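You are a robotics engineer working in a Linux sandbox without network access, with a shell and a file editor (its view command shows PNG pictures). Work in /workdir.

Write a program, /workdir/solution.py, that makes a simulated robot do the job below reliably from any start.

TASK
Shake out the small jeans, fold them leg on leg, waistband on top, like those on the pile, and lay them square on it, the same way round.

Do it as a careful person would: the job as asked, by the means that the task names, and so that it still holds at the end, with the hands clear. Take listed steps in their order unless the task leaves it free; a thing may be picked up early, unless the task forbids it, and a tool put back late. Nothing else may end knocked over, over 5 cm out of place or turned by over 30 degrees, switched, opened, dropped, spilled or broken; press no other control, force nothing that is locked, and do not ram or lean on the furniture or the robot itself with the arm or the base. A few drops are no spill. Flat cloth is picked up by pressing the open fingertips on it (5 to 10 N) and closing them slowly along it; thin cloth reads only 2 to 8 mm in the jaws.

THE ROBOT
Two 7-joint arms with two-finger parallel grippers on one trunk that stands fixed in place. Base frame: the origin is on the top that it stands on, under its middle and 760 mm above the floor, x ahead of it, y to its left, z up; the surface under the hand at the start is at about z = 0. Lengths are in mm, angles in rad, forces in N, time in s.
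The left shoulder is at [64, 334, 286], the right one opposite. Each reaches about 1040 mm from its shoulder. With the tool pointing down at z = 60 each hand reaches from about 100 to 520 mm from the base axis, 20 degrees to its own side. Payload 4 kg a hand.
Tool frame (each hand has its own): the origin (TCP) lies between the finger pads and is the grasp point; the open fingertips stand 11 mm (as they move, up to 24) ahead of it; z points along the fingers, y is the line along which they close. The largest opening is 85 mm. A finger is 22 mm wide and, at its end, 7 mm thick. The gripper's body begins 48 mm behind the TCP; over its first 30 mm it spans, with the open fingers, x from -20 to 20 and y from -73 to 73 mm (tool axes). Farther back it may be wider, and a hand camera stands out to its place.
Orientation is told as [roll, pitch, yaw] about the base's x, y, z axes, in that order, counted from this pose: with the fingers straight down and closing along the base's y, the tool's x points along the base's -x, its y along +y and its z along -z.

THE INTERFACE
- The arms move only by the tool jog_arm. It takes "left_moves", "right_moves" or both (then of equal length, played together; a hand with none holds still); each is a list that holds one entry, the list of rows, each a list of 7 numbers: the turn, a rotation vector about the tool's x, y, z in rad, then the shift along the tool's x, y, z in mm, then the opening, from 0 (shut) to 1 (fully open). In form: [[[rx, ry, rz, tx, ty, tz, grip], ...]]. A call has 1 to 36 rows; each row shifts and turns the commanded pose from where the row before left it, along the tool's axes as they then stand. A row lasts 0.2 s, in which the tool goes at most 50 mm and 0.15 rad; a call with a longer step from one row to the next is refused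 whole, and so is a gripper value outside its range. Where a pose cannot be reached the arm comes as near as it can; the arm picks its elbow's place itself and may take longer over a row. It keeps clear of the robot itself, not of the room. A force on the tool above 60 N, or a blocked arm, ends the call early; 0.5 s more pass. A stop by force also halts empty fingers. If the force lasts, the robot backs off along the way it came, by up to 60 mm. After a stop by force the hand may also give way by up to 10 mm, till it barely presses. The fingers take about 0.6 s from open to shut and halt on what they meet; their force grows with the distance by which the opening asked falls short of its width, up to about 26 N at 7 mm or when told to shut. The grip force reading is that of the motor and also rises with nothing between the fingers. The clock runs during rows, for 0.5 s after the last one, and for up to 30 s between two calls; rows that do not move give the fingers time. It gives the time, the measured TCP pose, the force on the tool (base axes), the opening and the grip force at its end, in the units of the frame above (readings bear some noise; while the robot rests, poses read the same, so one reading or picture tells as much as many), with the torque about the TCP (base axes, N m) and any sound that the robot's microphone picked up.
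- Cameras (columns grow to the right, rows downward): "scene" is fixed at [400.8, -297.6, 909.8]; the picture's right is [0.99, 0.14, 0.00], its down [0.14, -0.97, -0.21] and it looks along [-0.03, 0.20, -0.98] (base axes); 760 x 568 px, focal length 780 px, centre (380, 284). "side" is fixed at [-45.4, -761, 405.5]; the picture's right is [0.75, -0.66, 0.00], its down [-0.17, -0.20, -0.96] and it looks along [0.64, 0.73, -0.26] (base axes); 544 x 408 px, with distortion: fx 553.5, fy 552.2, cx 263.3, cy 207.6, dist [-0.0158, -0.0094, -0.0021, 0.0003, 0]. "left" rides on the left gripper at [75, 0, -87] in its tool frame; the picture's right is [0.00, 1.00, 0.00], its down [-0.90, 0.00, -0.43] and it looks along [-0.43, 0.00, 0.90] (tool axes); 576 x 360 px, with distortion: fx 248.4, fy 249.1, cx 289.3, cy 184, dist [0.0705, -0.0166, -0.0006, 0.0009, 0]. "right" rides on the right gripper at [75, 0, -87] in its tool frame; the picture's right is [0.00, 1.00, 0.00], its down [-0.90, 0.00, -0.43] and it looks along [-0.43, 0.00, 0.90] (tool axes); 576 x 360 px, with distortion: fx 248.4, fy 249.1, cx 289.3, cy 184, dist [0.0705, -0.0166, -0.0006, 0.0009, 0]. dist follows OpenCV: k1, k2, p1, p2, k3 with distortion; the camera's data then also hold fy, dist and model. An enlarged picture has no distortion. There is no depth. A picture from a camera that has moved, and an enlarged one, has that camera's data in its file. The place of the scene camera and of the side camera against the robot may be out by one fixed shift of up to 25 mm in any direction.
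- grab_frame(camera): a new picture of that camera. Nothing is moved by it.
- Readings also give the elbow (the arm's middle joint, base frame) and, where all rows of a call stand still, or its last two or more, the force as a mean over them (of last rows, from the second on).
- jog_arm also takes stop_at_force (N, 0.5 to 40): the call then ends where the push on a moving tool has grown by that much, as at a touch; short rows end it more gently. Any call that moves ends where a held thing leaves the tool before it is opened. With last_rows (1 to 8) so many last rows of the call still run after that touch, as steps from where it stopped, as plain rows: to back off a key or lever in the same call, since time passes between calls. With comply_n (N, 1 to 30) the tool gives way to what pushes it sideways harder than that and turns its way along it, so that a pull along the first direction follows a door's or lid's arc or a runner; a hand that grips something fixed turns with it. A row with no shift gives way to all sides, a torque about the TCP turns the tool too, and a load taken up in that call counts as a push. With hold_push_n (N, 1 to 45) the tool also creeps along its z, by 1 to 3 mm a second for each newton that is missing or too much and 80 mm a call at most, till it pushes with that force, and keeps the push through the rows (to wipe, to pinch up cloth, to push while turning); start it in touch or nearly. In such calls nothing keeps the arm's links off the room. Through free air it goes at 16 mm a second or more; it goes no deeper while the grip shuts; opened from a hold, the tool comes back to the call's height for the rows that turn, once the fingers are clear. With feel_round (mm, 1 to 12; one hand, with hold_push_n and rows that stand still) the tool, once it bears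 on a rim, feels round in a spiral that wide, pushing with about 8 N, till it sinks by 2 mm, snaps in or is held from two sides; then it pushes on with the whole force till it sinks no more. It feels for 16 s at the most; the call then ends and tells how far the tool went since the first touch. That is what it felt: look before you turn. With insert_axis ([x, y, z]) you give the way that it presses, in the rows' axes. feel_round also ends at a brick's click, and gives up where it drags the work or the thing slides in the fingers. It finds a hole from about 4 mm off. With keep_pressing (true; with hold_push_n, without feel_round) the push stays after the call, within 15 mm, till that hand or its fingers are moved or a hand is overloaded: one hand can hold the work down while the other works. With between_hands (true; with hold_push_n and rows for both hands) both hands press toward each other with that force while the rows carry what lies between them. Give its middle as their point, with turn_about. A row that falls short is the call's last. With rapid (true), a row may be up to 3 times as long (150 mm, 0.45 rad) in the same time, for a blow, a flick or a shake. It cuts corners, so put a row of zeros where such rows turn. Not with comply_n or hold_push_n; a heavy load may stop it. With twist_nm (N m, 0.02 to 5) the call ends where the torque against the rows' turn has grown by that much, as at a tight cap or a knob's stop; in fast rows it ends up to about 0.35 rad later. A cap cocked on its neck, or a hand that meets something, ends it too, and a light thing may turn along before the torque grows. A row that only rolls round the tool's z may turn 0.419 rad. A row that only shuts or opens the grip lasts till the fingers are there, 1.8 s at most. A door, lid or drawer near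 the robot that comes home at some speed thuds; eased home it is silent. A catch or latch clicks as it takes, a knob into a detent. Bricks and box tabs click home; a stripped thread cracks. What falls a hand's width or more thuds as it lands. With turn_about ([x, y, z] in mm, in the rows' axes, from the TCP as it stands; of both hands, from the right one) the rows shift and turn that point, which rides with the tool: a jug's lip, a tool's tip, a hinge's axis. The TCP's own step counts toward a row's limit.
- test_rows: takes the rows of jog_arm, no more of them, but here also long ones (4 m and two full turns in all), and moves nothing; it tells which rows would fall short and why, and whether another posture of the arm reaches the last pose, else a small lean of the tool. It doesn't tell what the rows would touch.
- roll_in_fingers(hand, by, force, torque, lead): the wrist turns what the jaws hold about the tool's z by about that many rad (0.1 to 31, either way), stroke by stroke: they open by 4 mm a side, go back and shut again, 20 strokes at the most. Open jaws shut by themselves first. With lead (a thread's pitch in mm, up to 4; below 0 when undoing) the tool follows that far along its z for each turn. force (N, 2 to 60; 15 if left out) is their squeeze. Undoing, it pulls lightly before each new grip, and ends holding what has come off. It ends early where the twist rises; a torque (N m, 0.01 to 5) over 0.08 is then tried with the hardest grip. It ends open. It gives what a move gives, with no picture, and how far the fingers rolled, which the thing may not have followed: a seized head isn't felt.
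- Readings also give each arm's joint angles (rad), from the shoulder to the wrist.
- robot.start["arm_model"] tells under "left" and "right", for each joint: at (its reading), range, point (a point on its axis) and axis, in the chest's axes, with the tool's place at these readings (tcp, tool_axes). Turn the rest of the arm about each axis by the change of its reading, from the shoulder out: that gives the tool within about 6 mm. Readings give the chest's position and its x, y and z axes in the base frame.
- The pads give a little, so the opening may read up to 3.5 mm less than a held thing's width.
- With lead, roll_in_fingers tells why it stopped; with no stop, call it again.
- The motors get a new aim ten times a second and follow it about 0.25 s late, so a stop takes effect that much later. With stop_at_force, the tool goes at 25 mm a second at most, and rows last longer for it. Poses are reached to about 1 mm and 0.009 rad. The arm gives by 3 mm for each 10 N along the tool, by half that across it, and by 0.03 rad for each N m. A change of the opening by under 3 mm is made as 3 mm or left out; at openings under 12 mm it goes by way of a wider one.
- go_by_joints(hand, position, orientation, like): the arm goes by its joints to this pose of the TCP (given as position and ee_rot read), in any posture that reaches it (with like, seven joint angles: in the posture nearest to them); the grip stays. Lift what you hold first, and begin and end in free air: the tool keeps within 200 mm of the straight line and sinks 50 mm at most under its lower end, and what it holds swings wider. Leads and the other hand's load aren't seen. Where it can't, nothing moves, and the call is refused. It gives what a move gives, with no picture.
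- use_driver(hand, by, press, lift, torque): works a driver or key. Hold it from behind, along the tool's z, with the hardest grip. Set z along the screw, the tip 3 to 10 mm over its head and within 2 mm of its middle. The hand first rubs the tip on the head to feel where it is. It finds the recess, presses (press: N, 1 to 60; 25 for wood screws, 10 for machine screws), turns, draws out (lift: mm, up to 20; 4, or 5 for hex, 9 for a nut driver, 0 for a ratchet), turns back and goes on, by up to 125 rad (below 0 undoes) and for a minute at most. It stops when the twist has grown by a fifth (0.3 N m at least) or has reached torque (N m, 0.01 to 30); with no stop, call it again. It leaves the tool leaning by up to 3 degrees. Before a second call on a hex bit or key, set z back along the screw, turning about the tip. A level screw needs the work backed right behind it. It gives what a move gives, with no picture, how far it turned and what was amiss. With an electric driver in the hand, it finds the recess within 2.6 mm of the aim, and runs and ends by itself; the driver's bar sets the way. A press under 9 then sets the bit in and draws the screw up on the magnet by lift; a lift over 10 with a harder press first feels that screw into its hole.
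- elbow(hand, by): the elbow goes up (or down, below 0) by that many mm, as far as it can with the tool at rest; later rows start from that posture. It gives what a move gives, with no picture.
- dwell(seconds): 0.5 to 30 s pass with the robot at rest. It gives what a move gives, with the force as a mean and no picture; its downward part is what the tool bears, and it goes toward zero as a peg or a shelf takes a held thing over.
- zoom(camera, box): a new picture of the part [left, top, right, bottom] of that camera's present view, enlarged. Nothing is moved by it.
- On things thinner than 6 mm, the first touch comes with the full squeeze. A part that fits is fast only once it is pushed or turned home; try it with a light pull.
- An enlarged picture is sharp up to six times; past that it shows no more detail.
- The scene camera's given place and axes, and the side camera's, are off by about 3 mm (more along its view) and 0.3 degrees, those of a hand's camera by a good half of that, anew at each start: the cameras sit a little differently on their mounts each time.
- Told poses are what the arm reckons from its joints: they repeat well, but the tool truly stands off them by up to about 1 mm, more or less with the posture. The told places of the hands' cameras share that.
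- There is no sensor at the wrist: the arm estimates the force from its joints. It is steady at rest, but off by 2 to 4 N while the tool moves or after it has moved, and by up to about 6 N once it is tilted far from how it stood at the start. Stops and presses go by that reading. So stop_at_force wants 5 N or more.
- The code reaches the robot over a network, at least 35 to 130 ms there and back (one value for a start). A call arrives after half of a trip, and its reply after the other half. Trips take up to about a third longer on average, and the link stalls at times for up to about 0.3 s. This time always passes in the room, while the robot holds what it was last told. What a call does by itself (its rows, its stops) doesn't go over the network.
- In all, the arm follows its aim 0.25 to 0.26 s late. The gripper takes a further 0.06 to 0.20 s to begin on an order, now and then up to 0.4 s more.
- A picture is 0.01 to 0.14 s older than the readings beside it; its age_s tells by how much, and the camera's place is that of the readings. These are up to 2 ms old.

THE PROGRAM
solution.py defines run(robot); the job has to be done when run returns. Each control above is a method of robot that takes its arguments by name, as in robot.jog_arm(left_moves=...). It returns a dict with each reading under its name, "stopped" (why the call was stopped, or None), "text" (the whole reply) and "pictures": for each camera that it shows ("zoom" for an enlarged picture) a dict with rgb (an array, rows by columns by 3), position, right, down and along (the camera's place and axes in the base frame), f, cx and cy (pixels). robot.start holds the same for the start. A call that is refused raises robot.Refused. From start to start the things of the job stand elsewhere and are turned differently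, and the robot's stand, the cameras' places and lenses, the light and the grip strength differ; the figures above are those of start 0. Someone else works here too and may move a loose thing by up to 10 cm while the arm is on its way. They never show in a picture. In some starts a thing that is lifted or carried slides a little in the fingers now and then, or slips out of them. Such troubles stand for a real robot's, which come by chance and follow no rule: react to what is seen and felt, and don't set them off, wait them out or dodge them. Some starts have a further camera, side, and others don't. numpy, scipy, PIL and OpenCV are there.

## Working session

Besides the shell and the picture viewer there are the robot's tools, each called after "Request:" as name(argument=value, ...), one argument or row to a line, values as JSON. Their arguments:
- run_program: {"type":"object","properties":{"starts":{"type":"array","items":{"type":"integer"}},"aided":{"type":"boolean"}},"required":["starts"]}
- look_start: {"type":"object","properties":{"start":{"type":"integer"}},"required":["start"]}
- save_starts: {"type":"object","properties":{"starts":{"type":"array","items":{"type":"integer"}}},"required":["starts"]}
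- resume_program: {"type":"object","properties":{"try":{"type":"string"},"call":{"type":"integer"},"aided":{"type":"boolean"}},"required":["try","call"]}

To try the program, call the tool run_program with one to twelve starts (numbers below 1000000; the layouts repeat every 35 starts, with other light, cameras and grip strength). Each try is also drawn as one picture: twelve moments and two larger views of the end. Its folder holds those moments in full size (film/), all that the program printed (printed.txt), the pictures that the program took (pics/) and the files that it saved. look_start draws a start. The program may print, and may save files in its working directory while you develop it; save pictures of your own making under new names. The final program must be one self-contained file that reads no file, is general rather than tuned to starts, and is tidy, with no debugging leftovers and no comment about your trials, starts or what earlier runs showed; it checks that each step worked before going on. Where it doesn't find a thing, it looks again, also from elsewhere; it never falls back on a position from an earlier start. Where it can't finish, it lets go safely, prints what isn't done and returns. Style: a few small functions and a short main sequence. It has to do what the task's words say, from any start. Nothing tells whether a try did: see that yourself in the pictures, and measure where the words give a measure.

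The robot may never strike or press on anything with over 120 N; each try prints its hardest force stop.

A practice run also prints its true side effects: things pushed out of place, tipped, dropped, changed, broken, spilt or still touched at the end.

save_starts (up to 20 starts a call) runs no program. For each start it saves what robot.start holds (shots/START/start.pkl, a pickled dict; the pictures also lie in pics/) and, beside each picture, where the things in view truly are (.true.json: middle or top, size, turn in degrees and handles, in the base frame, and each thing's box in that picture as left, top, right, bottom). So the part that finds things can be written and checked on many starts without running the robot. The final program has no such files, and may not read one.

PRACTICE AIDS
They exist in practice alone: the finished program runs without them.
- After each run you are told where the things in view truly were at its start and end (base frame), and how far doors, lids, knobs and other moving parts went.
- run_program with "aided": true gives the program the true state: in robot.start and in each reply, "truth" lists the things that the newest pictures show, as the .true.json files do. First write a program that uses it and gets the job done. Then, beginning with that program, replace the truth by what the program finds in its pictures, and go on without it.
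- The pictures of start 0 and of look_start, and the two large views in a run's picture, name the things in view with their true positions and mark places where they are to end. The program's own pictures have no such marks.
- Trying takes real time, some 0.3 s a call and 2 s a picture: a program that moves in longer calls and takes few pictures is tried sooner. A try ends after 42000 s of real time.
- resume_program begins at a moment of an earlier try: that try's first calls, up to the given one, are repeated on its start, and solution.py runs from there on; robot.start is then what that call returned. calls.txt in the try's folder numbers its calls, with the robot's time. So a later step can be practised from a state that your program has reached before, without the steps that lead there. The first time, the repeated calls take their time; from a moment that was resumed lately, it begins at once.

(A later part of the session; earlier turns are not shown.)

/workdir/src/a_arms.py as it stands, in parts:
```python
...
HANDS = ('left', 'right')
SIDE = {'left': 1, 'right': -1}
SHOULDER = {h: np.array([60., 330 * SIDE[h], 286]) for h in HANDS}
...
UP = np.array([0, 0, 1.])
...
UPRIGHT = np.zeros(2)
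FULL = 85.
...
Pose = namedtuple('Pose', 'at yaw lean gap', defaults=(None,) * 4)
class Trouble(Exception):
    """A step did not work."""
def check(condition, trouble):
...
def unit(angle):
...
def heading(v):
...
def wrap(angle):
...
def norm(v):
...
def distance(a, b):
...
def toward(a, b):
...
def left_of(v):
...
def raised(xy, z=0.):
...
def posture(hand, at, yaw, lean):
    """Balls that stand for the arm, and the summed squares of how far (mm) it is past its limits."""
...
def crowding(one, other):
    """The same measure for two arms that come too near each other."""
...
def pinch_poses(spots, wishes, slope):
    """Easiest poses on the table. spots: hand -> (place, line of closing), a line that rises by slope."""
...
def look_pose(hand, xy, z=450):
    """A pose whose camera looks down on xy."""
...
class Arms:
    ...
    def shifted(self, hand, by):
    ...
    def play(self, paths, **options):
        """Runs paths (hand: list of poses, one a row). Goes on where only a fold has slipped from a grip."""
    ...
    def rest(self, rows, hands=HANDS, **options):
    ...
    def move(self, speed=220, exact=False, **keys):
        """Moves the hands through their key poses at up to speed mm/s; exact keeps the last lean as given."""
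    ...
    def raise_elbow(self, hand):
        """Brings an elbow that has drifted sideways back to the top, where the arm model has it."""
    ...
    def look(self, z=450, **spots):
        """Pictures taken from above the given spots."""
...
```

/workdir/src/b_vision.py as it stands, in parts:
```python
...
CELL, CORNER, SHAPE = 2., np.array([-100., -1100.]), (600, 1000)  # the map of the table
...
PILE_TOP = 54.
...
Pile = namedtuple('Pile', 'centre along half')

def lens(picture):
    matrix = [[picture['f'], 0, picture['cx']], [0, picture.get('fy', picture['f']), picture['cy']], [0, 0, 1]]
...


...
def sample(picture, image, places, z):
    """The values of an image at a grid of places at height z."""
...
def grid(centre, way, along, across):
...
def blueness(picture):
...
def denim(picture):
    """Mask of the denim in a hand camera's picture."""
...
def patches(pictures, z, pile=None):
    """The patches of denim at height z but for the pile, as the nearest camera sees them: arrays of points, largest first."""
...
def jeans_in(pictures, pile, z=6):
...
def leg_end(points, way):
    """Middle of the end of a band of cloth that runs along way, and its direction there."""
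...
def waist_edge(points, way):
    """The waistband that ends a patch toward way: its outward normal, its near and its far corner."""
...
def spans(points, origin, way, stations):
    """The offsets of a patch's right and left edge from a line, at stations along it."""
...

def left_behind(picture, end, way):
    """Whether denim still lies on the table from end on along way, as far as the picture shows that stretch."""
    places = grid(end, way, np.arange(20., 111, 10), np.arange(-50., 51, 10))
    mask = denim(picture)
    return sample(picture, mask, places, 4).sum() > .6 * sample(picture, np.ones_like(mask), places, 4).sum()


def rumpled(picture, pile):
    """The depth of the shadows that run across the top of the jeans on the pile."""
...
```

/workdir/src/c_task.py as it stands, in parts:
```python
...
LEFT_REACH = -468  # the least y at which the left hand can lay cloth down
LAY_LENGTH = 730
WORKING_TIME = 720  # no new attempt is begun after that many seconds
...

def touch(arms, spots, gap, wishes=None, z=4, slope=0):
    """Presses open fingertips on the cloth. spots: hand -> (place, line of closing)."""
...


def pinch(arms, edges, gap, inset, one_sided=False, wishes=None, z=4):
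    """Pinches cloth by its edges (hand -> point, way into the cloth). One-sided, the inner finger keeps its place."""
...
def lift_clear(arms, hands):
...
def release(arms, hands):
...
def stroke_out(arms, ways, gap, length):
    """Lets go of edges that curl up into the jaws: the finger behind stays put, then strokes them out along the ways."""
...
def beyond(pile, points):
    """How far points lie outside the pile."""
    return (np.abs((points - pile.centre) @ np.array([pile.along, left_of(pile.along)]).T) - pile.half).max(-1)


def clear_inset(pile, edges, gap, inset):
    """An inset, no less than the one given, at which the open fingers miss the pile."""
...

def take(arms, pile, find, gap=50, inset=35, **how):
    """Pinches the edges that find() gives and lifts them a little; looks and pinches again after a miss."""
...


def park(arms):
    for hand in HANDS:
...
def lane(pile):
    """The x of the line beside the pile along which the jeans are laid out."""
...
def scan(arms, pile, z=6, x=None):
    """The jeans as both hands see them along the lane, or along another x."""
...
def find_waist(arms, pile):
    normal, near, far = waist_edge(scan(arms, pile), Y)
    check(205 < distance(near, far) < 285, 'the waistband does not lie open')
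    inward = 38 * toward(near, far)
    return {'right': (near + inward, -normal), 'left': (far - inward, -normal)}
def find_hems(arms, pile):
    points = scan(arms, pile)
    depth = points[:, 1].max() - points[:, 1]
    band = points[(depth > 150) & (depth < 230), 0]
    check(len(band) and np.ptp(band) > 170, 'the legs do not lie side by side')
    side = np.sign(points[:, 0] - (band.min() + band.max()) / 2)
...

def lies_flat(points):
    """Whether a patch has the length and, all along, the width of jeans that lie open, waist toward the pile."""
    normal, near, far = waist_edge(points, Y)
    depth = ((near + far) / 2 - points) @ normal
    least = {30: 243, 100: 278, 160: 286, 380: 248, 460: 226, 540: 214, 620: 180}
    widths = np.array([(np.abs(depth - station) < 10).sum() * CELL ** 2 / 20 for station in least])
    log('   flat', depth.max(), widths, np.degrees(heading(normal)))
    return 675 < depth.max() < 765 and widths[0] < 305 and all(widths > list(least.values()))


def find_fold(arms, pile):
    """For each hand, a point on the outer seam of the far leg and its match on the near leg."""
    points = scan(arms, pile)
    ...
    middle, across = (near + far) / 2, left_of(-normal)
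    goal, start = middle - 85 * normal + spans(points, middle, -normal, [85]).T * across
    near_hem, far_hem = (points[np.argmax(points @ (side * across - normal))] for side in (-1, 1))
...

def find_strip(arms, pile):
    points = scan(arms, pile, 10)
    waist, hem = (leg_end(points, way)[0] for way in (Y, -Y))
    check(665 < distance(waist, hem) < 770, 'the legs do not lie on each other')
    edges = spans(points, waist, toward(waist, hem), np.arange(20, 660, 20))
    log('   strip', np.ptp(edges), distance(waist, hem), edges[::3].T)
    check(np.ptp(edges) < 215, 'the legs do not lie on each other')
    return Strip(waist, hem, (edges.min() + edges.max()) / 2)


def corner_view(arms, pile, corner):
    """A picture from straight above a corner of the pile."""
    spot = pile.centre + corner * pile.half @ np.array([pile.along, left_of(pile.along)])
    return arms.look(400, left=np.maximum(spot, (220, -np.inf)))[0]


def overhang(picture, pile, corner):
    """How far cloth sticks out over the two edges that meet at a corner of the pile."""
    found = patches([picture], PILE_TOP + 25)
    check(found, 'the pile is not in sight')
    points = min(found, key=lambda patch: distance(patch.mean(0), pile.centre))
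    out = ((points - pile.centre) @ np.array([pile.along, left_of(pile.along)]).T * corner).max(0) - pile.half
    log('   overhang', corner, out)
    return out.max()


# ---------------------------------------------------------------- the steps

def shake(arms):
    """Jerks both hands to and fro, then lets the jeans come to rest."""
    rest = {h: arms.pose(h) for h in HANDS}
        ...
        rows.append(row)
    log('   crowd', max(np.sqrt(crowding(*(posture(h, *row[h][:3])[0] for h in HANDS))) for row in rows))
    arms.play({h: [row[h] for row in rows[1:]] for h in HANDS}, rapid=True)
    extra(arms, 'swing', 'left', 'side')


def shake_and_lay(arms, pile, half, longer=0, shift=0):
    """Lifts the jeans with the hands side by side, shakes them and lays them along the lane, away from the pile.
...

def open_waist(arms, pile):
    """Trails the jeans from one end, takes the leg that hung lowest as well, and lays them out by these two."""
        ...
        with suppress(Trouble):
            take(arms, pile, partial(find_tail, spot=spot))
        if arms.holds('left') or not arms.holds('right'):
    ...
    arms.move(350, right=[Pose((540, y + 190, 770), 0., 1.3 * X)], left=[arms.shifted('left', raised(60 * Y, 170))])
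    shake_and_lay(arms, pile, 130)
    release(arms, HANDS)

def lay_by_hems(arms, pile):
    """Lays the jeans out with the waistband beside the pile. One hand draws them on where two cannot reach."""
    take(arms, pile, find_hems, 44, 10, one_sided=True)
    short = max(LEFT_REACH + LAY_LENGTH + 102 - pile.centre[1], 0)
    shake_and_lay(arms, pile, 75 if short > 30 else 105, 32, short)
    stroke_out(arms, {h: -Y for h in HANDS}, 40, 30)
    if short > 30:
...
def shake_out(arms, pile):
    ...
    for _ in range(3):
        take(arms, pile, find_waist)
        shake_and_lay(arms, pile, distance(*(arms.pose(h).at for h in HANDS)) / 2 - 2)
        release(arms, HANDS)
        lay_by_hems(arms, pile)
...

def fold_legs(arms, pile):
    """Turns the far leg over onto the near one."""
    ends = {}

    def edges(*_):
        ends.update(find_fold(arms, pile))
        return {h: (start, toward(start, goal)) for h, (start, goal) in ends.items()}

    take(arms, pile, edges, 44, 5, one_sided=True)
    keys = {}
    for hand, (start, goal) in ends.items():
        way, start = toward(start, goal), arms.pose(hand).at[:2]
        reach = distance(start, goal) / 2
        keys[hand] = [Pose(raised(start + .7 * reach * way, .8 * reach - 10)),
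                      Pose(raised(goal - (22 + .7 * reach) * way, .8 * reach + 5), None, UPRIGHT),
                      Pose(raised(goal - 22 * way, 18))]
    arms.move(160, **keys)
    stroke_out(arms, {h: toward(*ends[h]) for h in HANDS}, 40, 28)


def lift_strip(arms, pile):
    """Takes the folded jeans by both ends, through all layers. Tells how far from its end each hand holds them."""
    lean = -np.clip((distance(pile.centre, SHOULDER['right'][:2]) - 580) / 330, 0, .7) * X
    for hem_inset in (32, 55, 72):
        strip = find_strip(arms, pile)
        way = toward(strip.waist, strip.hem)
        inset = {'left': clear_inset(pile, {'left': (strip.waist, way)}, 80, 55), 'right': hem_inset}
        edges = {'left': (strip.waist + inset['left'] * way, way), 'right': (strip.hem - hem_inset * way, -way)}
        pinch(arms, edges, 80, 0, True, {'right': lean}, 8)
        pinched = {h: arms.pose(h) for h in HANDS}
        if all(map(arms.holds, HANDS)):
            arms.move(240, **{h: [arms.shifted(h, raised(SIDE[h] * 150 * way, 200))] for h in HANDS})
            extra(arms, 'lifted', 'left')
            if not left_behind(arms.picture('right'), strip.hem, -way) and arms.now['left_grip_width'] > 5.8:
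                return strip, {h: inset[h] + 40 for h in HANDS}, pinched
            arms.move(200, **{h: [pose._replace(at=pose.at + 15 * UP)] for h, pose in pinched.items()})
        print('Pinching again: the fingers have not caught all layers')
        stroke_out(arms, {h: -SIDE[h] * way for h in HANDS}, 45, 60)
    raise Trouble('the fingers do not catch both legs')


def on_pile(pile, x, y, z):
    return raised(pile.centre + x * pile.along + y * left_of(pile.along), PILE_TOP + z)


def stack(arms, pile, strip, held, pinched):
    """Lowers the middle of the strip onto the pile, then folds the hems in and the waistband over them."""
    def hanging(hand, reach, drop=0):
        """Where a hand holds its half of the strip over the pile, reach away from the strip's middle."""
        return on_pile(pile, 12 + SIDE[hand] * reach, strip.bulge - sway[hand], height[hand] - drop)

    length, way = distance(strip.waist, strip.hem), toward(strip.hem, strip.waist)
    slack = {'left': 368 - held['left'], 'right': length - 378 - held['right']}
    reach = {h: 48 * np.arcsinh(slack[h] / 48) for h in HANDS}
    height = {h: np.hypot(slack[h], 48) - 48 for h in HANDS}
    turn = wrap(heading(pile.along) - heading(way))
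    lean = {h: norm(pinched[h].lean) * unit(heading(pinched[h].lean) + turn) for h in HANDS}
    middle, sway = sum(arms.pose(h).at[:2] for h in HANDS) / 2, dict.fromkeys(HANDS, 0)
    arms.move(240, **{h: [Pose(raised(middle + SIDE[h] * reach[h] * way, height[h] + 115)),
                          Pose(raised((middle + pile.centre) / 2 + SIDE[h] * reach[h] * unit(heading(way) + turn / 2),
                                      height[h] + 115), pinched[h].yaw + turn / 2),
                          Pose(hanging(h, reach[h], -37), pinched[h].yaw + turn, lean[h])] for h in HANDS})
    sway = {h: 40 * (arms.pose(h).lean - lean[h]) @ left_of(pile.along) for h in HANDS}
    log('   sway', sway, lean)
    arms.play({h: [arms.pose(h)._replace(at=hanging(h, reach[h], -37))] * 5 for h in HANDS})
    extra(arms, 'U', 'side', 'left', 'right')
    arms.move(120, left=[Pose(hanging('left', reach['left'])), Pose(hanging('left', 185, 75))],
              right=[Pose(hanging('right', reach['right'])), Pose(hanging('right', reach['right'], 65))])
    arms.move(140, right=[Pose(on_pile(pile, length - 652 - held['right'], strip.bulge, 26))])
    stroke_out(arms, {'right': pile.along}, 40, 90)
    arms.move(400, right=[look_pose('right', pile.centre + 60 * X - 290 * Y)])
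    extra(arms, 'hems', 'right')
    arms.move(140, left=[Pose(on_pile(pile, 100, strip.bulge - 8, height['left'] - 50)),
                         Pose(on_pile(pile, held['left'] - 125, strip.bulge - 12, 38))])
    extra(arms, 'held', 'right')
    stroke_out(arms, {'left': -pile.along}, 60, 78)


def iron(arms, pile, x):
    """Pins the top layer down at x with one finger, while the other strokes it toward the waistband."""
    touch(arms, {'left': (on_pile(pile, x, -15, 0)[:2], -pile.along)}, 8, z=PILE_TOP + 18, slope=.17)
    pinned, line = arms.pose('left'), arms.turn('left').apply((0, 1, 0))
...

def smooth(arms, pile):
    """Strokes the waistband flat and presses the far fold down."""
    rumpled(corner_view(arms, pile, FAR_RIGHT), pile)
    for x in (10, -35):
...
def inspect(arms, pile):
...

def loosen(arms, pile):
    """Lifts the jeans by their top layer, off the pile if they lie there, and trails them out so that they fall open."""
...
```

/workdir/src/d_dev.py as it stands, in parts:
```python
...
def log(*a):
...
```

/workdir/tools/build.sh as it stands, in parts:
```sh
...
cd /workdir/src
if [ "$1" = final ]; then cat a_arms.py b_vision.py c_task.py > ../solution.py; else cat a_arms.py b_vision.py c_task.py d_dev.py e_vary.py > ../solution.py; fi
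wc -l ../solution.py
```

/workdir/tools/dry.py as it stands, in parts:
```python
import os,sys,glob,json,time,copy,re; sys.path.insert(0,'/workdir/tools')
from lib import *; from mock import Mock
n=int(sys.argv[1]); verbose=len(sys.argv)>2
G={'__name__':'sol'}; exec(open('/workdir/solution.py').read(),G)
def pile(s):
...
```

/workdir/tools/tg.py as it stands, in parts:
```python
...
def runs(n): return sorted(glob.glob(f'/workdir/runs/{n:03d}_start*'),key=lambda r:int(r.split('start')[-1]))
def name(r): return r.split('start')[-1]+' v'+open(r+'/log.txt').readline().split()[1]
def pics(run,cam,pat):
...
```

```bash
cd /workdir; python3 - <<'E'
p='src/c_task.py'; s=open(p).read()
def rep(a,b,n=1):
    global s
    assert s.count(a)==n,(a,s.count(a)); s=s.replace(a,b)
def swap(first,nxt,new):
    global s
    i=s.index(first); j=s.index(nxt,i); s=s[:i]+new+s[j:]
swap('LAY_LENGTH = 730','def touch','''WORKING_TIME = 900  # no new attempt is begun after that many seconds
SHAKE = [(0, -135, 0), (0, 0, 0)] * 8
HIP, TAIL = 85, (50, 35, False)


''')
swap('def take(','def park','''def take(arms, pile, find, gap, inset, one_sided=False, z=4):
    """Pinches the edges that find() gives and lifts them a little; after a miss, looks again and pinches deeper."""
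    for deeper in (0, 8, 16):
        edges = find(arms, pile)
        pinch(arms, edges, gap, clear_inset(pile, edges, gap, inset + deeper), one_sided, z=z)
        if all(map(arms.holds, edges)):
            try:
                return arms.move(240, **{h: [arms.shifted(h, 40 * UP)] for h in edges})
            except Trouble as trouble:
                print('Pinching again:', trouble)
        release(arms, edges)
    raise Trouble('the fingers do not catch the cloth')


''')
rep('''    normal, near, far = waist_edge(scan(arms, pile), Y)
    check(205 < distance(near, far) < 285, 'the waistband does not lie open')
''','''    points = scan(arms, pile)
    normal, near, far = waist_edge(points, Y)
    check(220 < distance(near, far) < 278 and straight(points, near, far), 'the waistband does not lie open')
''')
swap('def lies_flat','def find_fold','''def lies_flat(points):
    """Whether a patch has the length and, all along, the width of jeans that lie open, waist toward the pile."""
    normal, near, far = waist_edge(points, Y)
    depth = ((near + far) / 2 - points) @ normal
    least = {30: 243, 100: 278, 160: 284, 380: 267, 460: 244, 540: 228, 620: 178}
    widths = np.array([(np.abs(depth - station) < 10).sum() * CELL ** 2 / 20 for station in least])
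    log('   flat', depth.max(), distance(near, far), widths, np.degrees(heading(normal)))
    return (672 < depth.max() < 745 and 244 < distance(near, far) < 280 and straight(points, near, far)
            and all(widths > list(least.values())))


''')
rep('middle - 85 * normal + spans(points, middle, -normal, [85])','middle - HIP * normal + spans(points, middle, -normal, [HIP])')
swap('def find_strip','# ---------------------------------------------------------------- the steps','''def find_strip(arms, pile):
    """The middles of the waistband and of the hems, once the jeans are folded leg on leg."""
    points = scan(arms, pile, 10)
    waist, hem = (leg_end(points, way)[0] for way in (Y, -Y))
    check(665 < distance(waist, hem) < 760, 'the legs do not lie on each other')
    edges = spans(points, waist, toward(waist, hem), np.arange(20, 660, 20))
    log('   strip', np.ptp(edges), distance(waist, hem), edges[::3].T)
    check(np.ptp(edges) < 212, 'the legs do not lie on each other')
    return waist, hem


def overhang(arms, pile, side):
    """Looks down one side of the pile: the point where cloth sticks out most, by how much, and the picture."""
    way = side @ pile_axes(pile)
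    spot = pile.centre + (side * pile.half + (60 * abs(side[1]), 0)) @ pile_axes(pile)
    picture, = arms.look(400, left=np.maximum(spot, (220, -np.inf)))
    found = patches([picture], PILE_TOP + 25)
    check(found, 'the pile is not in sight')
    points = min(found, key=lambda patch: distance(patch.mean(0), pile.centre))
    out = (points - pile.centre) @ way - abs(side @ pile.half)
    log('   overhang', side, out.max())
    return points[out > out.max() - 6].mean(0), out.max(), picture


''')
rep("    extra(arms, 'swing', 'left', 'side')\n","")
rep("    log('   crowd', max(np.sqrt(crowding(*(posture(h, *row[h][:3])[0] for h in HANDS))) for row in rows))\n","")
rep('"""Jerks both hands to and fro, then lets the jeans come to rest."""','"""Jerks both hands to and fro."""')
swap('def shake_and_lay','def open_waist','''def shake_and_lay(arms, pile, half, length, start):
    """Shakes the jeans, which hang that long, with the hands side by side; lays them along the lane from y = start on.

    A dip onto the table stops their swinging. High up, the hands tip about the edge that they hold.
    """
    def along_lane(hand, y, z, tip):
        yaw = np.pi * np.round(arms.pose(hand).yaw / np.pi)
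        at = np.array([lane(pile) + half * SIDE[hand], y, z])
        if hand == 'right':
            return Pose(at, yaw, 1.1 * tip * Y - .35 * (1 - tip) * (z > 100) * X)
        return Pose(at, yaw + .45 * tip, 1.6 * tip * unit(.45 - np.pi / 2))

    def through(speed, *places):
        arms.move(speed, **{h: [along_lane(h, *place) for place in places] for h in HANDS})

    check(all(map(arms.holds, HANDS)), 'the jeans slipped from a hand')
    beside, end = pile.centre[1] - 105, max(start - length - 15, LEFT_REACH)
    top = length + PILE_TOP * (start > beside)
    arms.move(350, **{h: [arms.shifted(h, 100 * UP * (arms.pose(h).at[2] < 200)), along_lane(h, beside, length + 95, 1),
                          along_lane(h, max(start, beside), length + 95, 1)] for h in HANDS})
    shake(arms)
    through(220, (start, top - 90, 1))
    arms.rest(3)
    through(120, (start, top + 25, 1))
    extra(arms, 'swing', 'left')
    bend, last = np.array([start - 165, top - 75, .6]), np.array([end + 60, max(length - start + end + 70, 60), 0])
    for path in ([(start - 70, top - 5, .87), bend, (bend + last) / 2 * (1, 1, .5)], [last, (end, 12, 0)]):
        through(220, *path)
        arms.raise_elbow('right')


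''')
rep("take(arms, pile, partial(find_tail, spot=spot))","take(arms, pile, partial(find_tail, spot=spot), *TAIL)")
rep("    shake_and_lay(arms, pile, 130)\n","    shake_and_lay(arms, pile, 130, 640 + 15 * TAIL[2], pile.centre[1] - 160)\n")
rep('''    take(arms, pile, find_hems, 44, 10, one_sided=True)
    short = max(LEFT_REACH + LAY_LENGTH + 102 - pile.centre[1], 0)
    shake_and_lay(arms, pile, 75 if short > 30 else 105, 32, short)
''','''    take(arms, pile, find_hems, 44, 9, one_sided=True)
    short = max(LEFT_REACH + 830 - pile.centre[1], 0)
    shake_and_lay(arms, pile, 75 if short > 30 else 105, 690, pile.centre[1] - 125 + short)
''')
rep('''        take(arms, pile, find_waist)
        shake_and_lay(arms, pile, distance(*(arms.pose(h).at for h in HANDS)) / 2 - 2)
''','''        take(arms, pile, find_waist, 50, 23)
        shake_and_lay(arms, pile, distance(*(arms.pose(h).at for h in HANDS)) / 2 - 2, 660, pile.centre[1] - 135)
''')
swap('def fold_legs','def on_pile','''def fold_legs(arms, pile):
    """Turns the far leg over onto the near one."""
    ends = {}

    def edges(*_):
        ends.update(find_fold(arms, pile))
        return {h: (start, toward(start, goal)) for h, (start, goal) in ends.items()}

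    take(arms, pile, edges, 44, 9, one_sided=True)
    keys = {}
    for hand, (edge, goal) in ends.items():
        way, start = toward(edge, goal), arms.pose(hand).at[:2]
        end = goal - ((start - edge) @ way - {'left': 12, 'right': 4}[hand]) * way
        reach = distance(start, goal) / 2
        keys[hand] = [Pose(raised(start + .7 * reach * way, .8 * reach - 10)),
                      Pose(raised(end - .7 * reach * way, .8 * reach + 5), None, UPRIGHT), Pose(raised(end, 18))]
    arms.move(160, **keys)
    stroke_out(arms, {h: toward(*ends[h]) for h in HANDS}, 40, 28)


def lift_strip(arms, pile):
    """Takes the folded jeans by both ends, through all layers.

    Tells their length, the way from hems to waistband, how far from its end each hand holds them, and how it pinched.
    """
    lean = -np.clip((distance(pile.centre, SHOULDER['right'][:2]) - 580) / 330, 0, .7) * X
    for hem_inset in (32, 55, 72):
        waist, hem = find_strip(arms, pile)
        way = toward(hem, waist)
        inset = {'left': clear_inset(pile, {'left': (waist, -way)}, 80, 52), 'right': hem_inset}
        pinch(arms, {'left': (waist - inset['left'] * way, -way), 'right': (hem + hem_inset * way, way)}, 80, 0, True,
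              {'right': lean}, 8)
        pinched = {h: arms.pose(h) for h in HANDS}
        if all(map(arms.holds, HANDS)):
            arms.move(240, **{h: [arms.shifted(h, raised(-SIDE[h] * 150 * way, 200))] for h in HANDS})
            if not left_behind(arms.picture('right'), hem, way) and arms.now['left_grip_width'] > 5.8:
                return distance(waist, hem), way, {h: inset[h] + 40 for h in HANDS}, pinched
            arms.move(200, **{h: [pose._replace(at=pose.at + 15 * UP)] for h, pose in pinched.items()})
        print('Pinching again: the fingers have not caught all layers')
        stroke_out(arms, {h: SIDE[h] * way for h in HANDS}, 45, 60)
    raise Trouble('the fingers do not catch both legs')


''')
swap('def on_pile','def loosen','''def on_pile(pile, x, y, z):
    return raised(pile.centre + (x, y) @ pile_axes(pile), PILE_TOP + z)


def stack(arms, pile, length, way, held, pinched):
    """Lowers the middle of the strip onto the pile, then folds the hems in and the waistband over them."""
    def hanging(hand, reach, drop=0):
        """Where a hand holds its half of the strip over the pile, reach away from the strip's middle."""
        return on_pile(pile, 12 + SIDE[hand] * reach, -2 - sway[hand], height[hand] - drop)

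    slack = {'left': 359 - held['left'], 'right': length - 369 - held['right']}
    reach = {h: 48 * np.arcsinh(slack[h] / 48) for h in HANDS}
    height = {h: np.hypot(slack[h], 48) - 48 for h in HANDS}
    turn = wrap(heading(pile.along) - heading(way))
    lean = {h: norm(pinched[h].lean) * unit(heading(pinched[h].lean) + turn) for h in HANDS}
    middle, sway = sum(arms.pose(h).at[:2] for h in HANDS) / 2, dict.fromkeys(HANDS, 0)
    arms.move(240, **{h: [Pose(raised(middle + SIDE[h] * reach[h] * way, height[h] + 115)),
                          Pose(raised((middle + pile.centre) / 2 + SIDE[h] * reach[h] * unit(heading(way) + turn / 2),
                                      height[h] + 115), pinched[h].yaw + turn / 2),
                          Pose(hanging(h, reach[h], -37), pinched[h].yaw + turn, lean[h])] for h in HANDS})
    sway = {h: 40 * (arms.pose(h).lean - lean[h]) @ left_of(pile.along) for h in HANDS}
    arms.play({h: [arms.pose(h)._replace(at=hanging(h, reach[h], -37))] * 5 for h in HANDS})
    extra(arms, 'U', 'left')
    arms.move(120, left=[Pose(hanging('left', reach['left'])), Pose(hanging('left', 185, 75))],
              right=[Pose(hanging('right', reach['right'])), Pose(hanging('right', reach['right'], 65))])
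    arms.move(140, right=[Pose(on_pile(pile, length - 631 - held['right'], -2, 26))])
    stroke_out(arms, {'right': pile.along}, 40, 80)
    arms.move(400, right=[look_pose('right', pile.centre + 60 * X - 290 * Y)])
    extra(arms, 'hems', 'right')
    arms.move(140, left=[Pose(on_pile(pile, 100, -7, height['left'] - 50)), Pose(on_pile(pile, held['left'] - 128, -10, 38))])
    extra(arms, 'held', 'right')
    stroke_out(arms, {'left': -pile.along}, 60, 78)


def iron(arms, pile, x):
    """Pins the top layer down at x with one finger, while the other strokes it toward the waistband."""
    touch(arms, {'left': (on_pile(pile, x, -5, 0)[:2], -pile.along)}, 8, z=PILE_TOP + 18, slope=.17)
    pinned, line = arms.pose('left'), arms.turn('left').apply((0, 1, 0))
    line *= np.sign(line[2])
    arms.play({'left': [pinned._replace(at=pinned.at + (gap - 8) / 2 * line, gap=gap) for gap in np.linspace(15, FULL, 8)]})
    lift_clear(arms, ['left'])


def nudge(arms, pile, side, tip, out, to=0):
    """Pushes cloth that sticks out at tip back over one side of the pile, with the flanks of the open fingers."""
    way = side @ pile_axes(pile)
    aside = np.clip((tip - pile.centre) @ left_of(way), *np.array([-1, 1]) * (abs(side[::-1] @ pile.half) - 58))
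    edge = pile.centre + (abs(side @ pile.half) + 11) * way + aside * left_of(way)
    pose = pinch_poses({'left': (edge + (out + 16) * way, left_of(way))}, {}, 0)['left']
    check(norm(pose.lean) < .3, 'the hand does not reach that side of the pile')
    arms.move(480, True, left=[pose._replace(at=raised(pose.at, PILE_TOP + 110), gap=FULL)])
    arms.move(240, True, left=[Pose(raised(pose.at, PILE_TOP + 8))])
    arms.move(50, True, left=[Pose(raised(edge + to * way, PILE_TOP + 8))])
    extra(arms, 'nudged', 'right', 'side')
    arms.move(240, left=[arms.shifted('left', raised(25 * way)), arms.shifted('left', raised(25 * way, 110))])


def tidy(arms, pile):
    """Strokes the waistband flat and pushes in what sticks out, until the jeans lie smooth and square."""
    iron(arms, pile, 10)
    for _ in range(3):
        seen = {name: overhang(arms, pile, side) for name, side in PILE_SIDES.items()}
        worst = max(seen, key=lambda name: seen[name][1])
        tip, out, _ = seen[worst]
        check(out < 50, 'the jeans hang over the pile')
        if out > 14:
            nudge(arms, pile, PILE_SIDES[worst], tip, out)
        elif rumpled(seen['right'][2], pile) > .5:
            iron(arms, pile, -20)
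        else:
            return
    raise Trouble('the jeans do not lie smooth and square')


''')
rep("    smooth(arms, pile)\n    inspect(arms, pile)\n","    tidy(arms, pile)\n")
rep("np.array([pile.along, left_of(pile.along)]).T","pile_axes(pile).T")
rep("HIP, TAIL = 85","PILE_SIDES = {'right': -Y, 'far': X, 'left': Y, 'near': -X}  # in the pile's own axes\nHIP, TAIL = 85")
open(p,'w').write(s)

p='src/b_vision.py'; s=open(p).read()
rep('''def lens(picture):''','''def pile_axes(pile):
    return np.array([pile.along, left_of(pile.along)])


def lens(picture):''')
rep('''def left_behind''','''def straight(points, near, far):
    """Whether the edge of a patch keeps close to the line between its near and its far corner."""
    bulge = spans(points, (near + far) / 2, toward(near, far), np.arange(-90, 91, 15))[:, 1]
    return -20 < bulge.min() and bulge.max() < 17


def left_behind''')
rep('''    mask = denim(picture)
    return sample(picture, mask, places, 4).sum() > .6 * sample(picture, np.ones_like(mask), places, 4).sum()
''','''    blue = (blueness(picture) > -.06).astype(np.uint8)
    return sample(picture, blue, places, 4).sum() > .4 * sample(picture, np.ones_like(blue), places, 4).sum()
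''')
open(p,'w').write(s)
E
cat > /tmp/s30.py <<'E'
import sys; sys.path.insert(0,'/workdir/tools')
from tg import *
G={'__name__':'s'}; exec(''.join(open('/workdir/src/'+f).read() for f in('a_arms.py','b_vision.py','c_task.py')),G); G['log']=lambda *a:0; globals().update({k:v for k,v in G.items() if k!='__name__'})
for N in (13,14,15):
  for r in runs(N):
    L=open(r+'/log.txt').read()
    S=list(re.finditer(r'= find_strip Strip\(waist=\((\[.*?\])\),hem=\((\[.*?\])[^=]*=[^=]*?pic right lift_strip\n',L))
    for f,m in zip(pics(r,'right',' lift_strip$'),S):
        p=load(f); w,h=np.array(eval(m[1])),np.array(eval(m[2])); way=toward(h,w)
        pl=grid(h,way,np.arange(20.,111,10),np.arange(-50.,51,10)); b=(blueness(p)>-.06).astype(np.uint8)
        print(name(r),sample(p,b,pl,4).sum(),sample(p,b*0+1,pl,4).sum(),left_behind(p,h,way),end=' | ')
print()
bad='110.0 155.0 155.1 179.1 183.1 190.0 200.0 147.0 149.0 149.1 159.0 162.0 168.0'.split()
for N in (12,13,14,15):
  for r in runs(N):
    c=pile_of(r); pile=Pile(c,X,np.array([132,99.5]))
    for k,(a,b) in enumerate(zip(pics(r,'left','find_waist.*scan'),pics(r,'right','find_waist.*scan'))):
        nm=r.split('start')[-1]+f'.{k}'
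        try:
            pts=jeans_in([load(a),load(b)],pile); n,near,far=waist_edge(pts,Y); bu=spans(pts,(near+far)/2,toward(near,far),np.arange(-90,91,15))[:,1]
            ok=220<distance(near,far)<278 and straight(pts,near,far)
            if ok==(nm in bad) or bu.max()>12: print(nm,ok,'BAD'*(nm in bad),round(distance(near,far)),round(bu.min()),round(bu.max()))
        except Trouble as t: print(nm,t)
print([(nm,bool(lies_flat(pts))) for nm,c,im,pts in pickle.load(open('/tmp/flats.pkl','rb'))])
E
python3 /tmp/s30.py; cat tools/dry.py
```

```text
140 v8 101 110 True | 140 v8 105 110 True | 141 v3 0 37 False | 142 v7 0 40 False | 143 v6 0 60 False | 144 v11 0 90 False | 153 v9 0 50 False | 161 v4 0 110 False | 167 v10 0 60 False | 172 v2 48 49 True | 180 v1 0 60 False | 185 v10 0 60 False | 187 v8 4 110 False | 145 v6 0 60 False | 151 v8 0 40 False | 156 v0 0 60 False | 158 v4 0 40 False | 165 v11 0 110 False | 169 v1 59 72 True | 174 v9 0 40 False | 
106.0 False  105 -90 4
110.0 False BAD 301 13 44
113.0 True  257 6 12
155.0 False BAD 272 3 26
155.1 False BAD 289 21 39
190.0 False BAD 248 13 39
198.0 False  306 11 27
198.1 False  195 -5 6
200.0 True BAD 269 -10 2
149.0 False BAD 303 12 25
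149.1 False BAD 305 11 19
156.0 False  254 9 17
162.0 False BAD 264 21 39
168.0 False BAD 266 13 43
174.0 False  257 9 19
[('140.0', True), ('141.0', True), ('141.1', True), ('142.0', False), ('143.0', True), ('144.0', True), ('153.0', True), ('161.0', True), ('167.0', True), ('172.0', False), ('175.0', False), ('177.0', False), ('178.0', False), ('178.1', False), ('179.0', False), ('180.0', False), ('183.0', False), ('185.0', False), ('187.0', True), ('200.0', False), ('200.1', False), ('145.0', False), ('145.1', False), ('149.0', False), ('149.1', False), ('151.0', True), ('156.0', True), ('158.0', True), ('162.0', False), ('165.0', True), ('169.0', False), ('174.0', False)]
import os,sys,glob,json,time,copy,re; sys.path.insert(0,'/workdir/tools')
from lib import *; from mock import Mock
n=int(sys.argv[1]); verbose=len(sys.argv)>2
G={'__name__':'sol'}; exec(open('/workdir/solution.py').read(),G)
def pile(s):
    th=[t for f in glob.glob(f'/workdir/shots/{s}/pics/000_*.true.json') for t in json.load(open(f))['things']]
    return np.array([t for t in th if 'folded' in t['name'] and t['centre'][2]>25][0]['centre'][:2])
C=pile(n); PILE=G['Pile'](C,G['unit'](np.radians(-47. if n==6 else 0.)),np.array([132,100.]))
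def shape(poly):
    ch=np.zeros(G['SHAPE'],np.uint8); G['paint'](ch,np.array(poly,float),1); return G['PLACES'][ch>0]
def seen(*a,**k):
    w=G['where'](); x=G['lane'](PILE); h=105 if C[1]>300 else 75
    half=[(0,0),(133,0),(163,100),(175,160),(178,230),(h+58,710),(h-58,710),(0,235)]
    full=half+[(-u,s) for u,s in half[::-1]]
    if 'loose' in w: return shape([C+(190,-470)+np.array(p) for p in[(-120,-100),(0,-230),(60,-220),(110,0),(60,130),(-100,110)]])
    if 'hems' in w and 'find_hems' in w: return shape([(x+u,C[1]-150-710+s) for u,s in[(0,0),(133,0),(178,220),(163,710),(47,710),(0,235),(-47,710),(-163,710),(-178,220),(-133,0)]])
    if 'strip' in w: return shape([(x-u,C[1]-145-s) for u,s in half])
    return shape([(x+u,C[1]-145-s) for u,s in full])
class M(Mock):
    def grab_frame(s,camera): return {'pictures':{camera:None}}
m=M(n); m.r['stopped']=None; back={}
def LOG(s):
    st=re.search(r' s(\d+) l:',s)
    if verbose and ' pic ' not in s or s.startswith('>>>') or (st and int(st[1])>12) or 'sway' in s or ('crowd' in s and float(s.split()[-1])>10): print(re.sub(r' (F|E%s)\[[^]]*\]|np.float64|array'%('' if len(sys.argv)>3 else '|q'),'',re.sub(r'(\.\d\d)\d+',r'\1',s))[:230])
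G['LOG']=LOG; G['variant']=lambda name:int(os.environ.get('V',n)); G['_print']=lambda *a:None; G['WORKING_TIME']=int(os.environ.get('T',50))
G['left_behind']=lambda *a:False; G['rumpled']=lambda *a:.6; G['jeans_in']=seen; G['pile_in']=lambda p:PILE; G['stitching']=lambda *a:0
G['patches']=lambda *a:[shape([C+p for p in[(-130,-100),(130,-100),(130,100),(-130,100)]])]
def tail(arms,pile,spot=None):
    arms.look(left=spot); return {'left':(spot+[-50,-30],np.array([0,-1.]))}
G['find_tail']=tail
print('====',n,C); t0=time.time(); G['run'](m); print([b[:4] for b in m.bad[:8]],round(m.t),round(time.time()-t0))

for h in('left','right'):
    T=np.array([[t[0],*t[2:]] for t in m.trace if t[1]==h]); k=T[:,1].argmin(); w=np.hypot(np.maximum(T[:,1]-(C[0]-380),0),np.maximum(T[:,2]-(C[1]-912),0))
    print('   elbow',h,'wall gap',T[k,1]-(C[0]-640),'at',T[k,0],*(('wardrobe',w.min().round(),'at',T[w.argmin(),0]) if h=='right' else ()))
```

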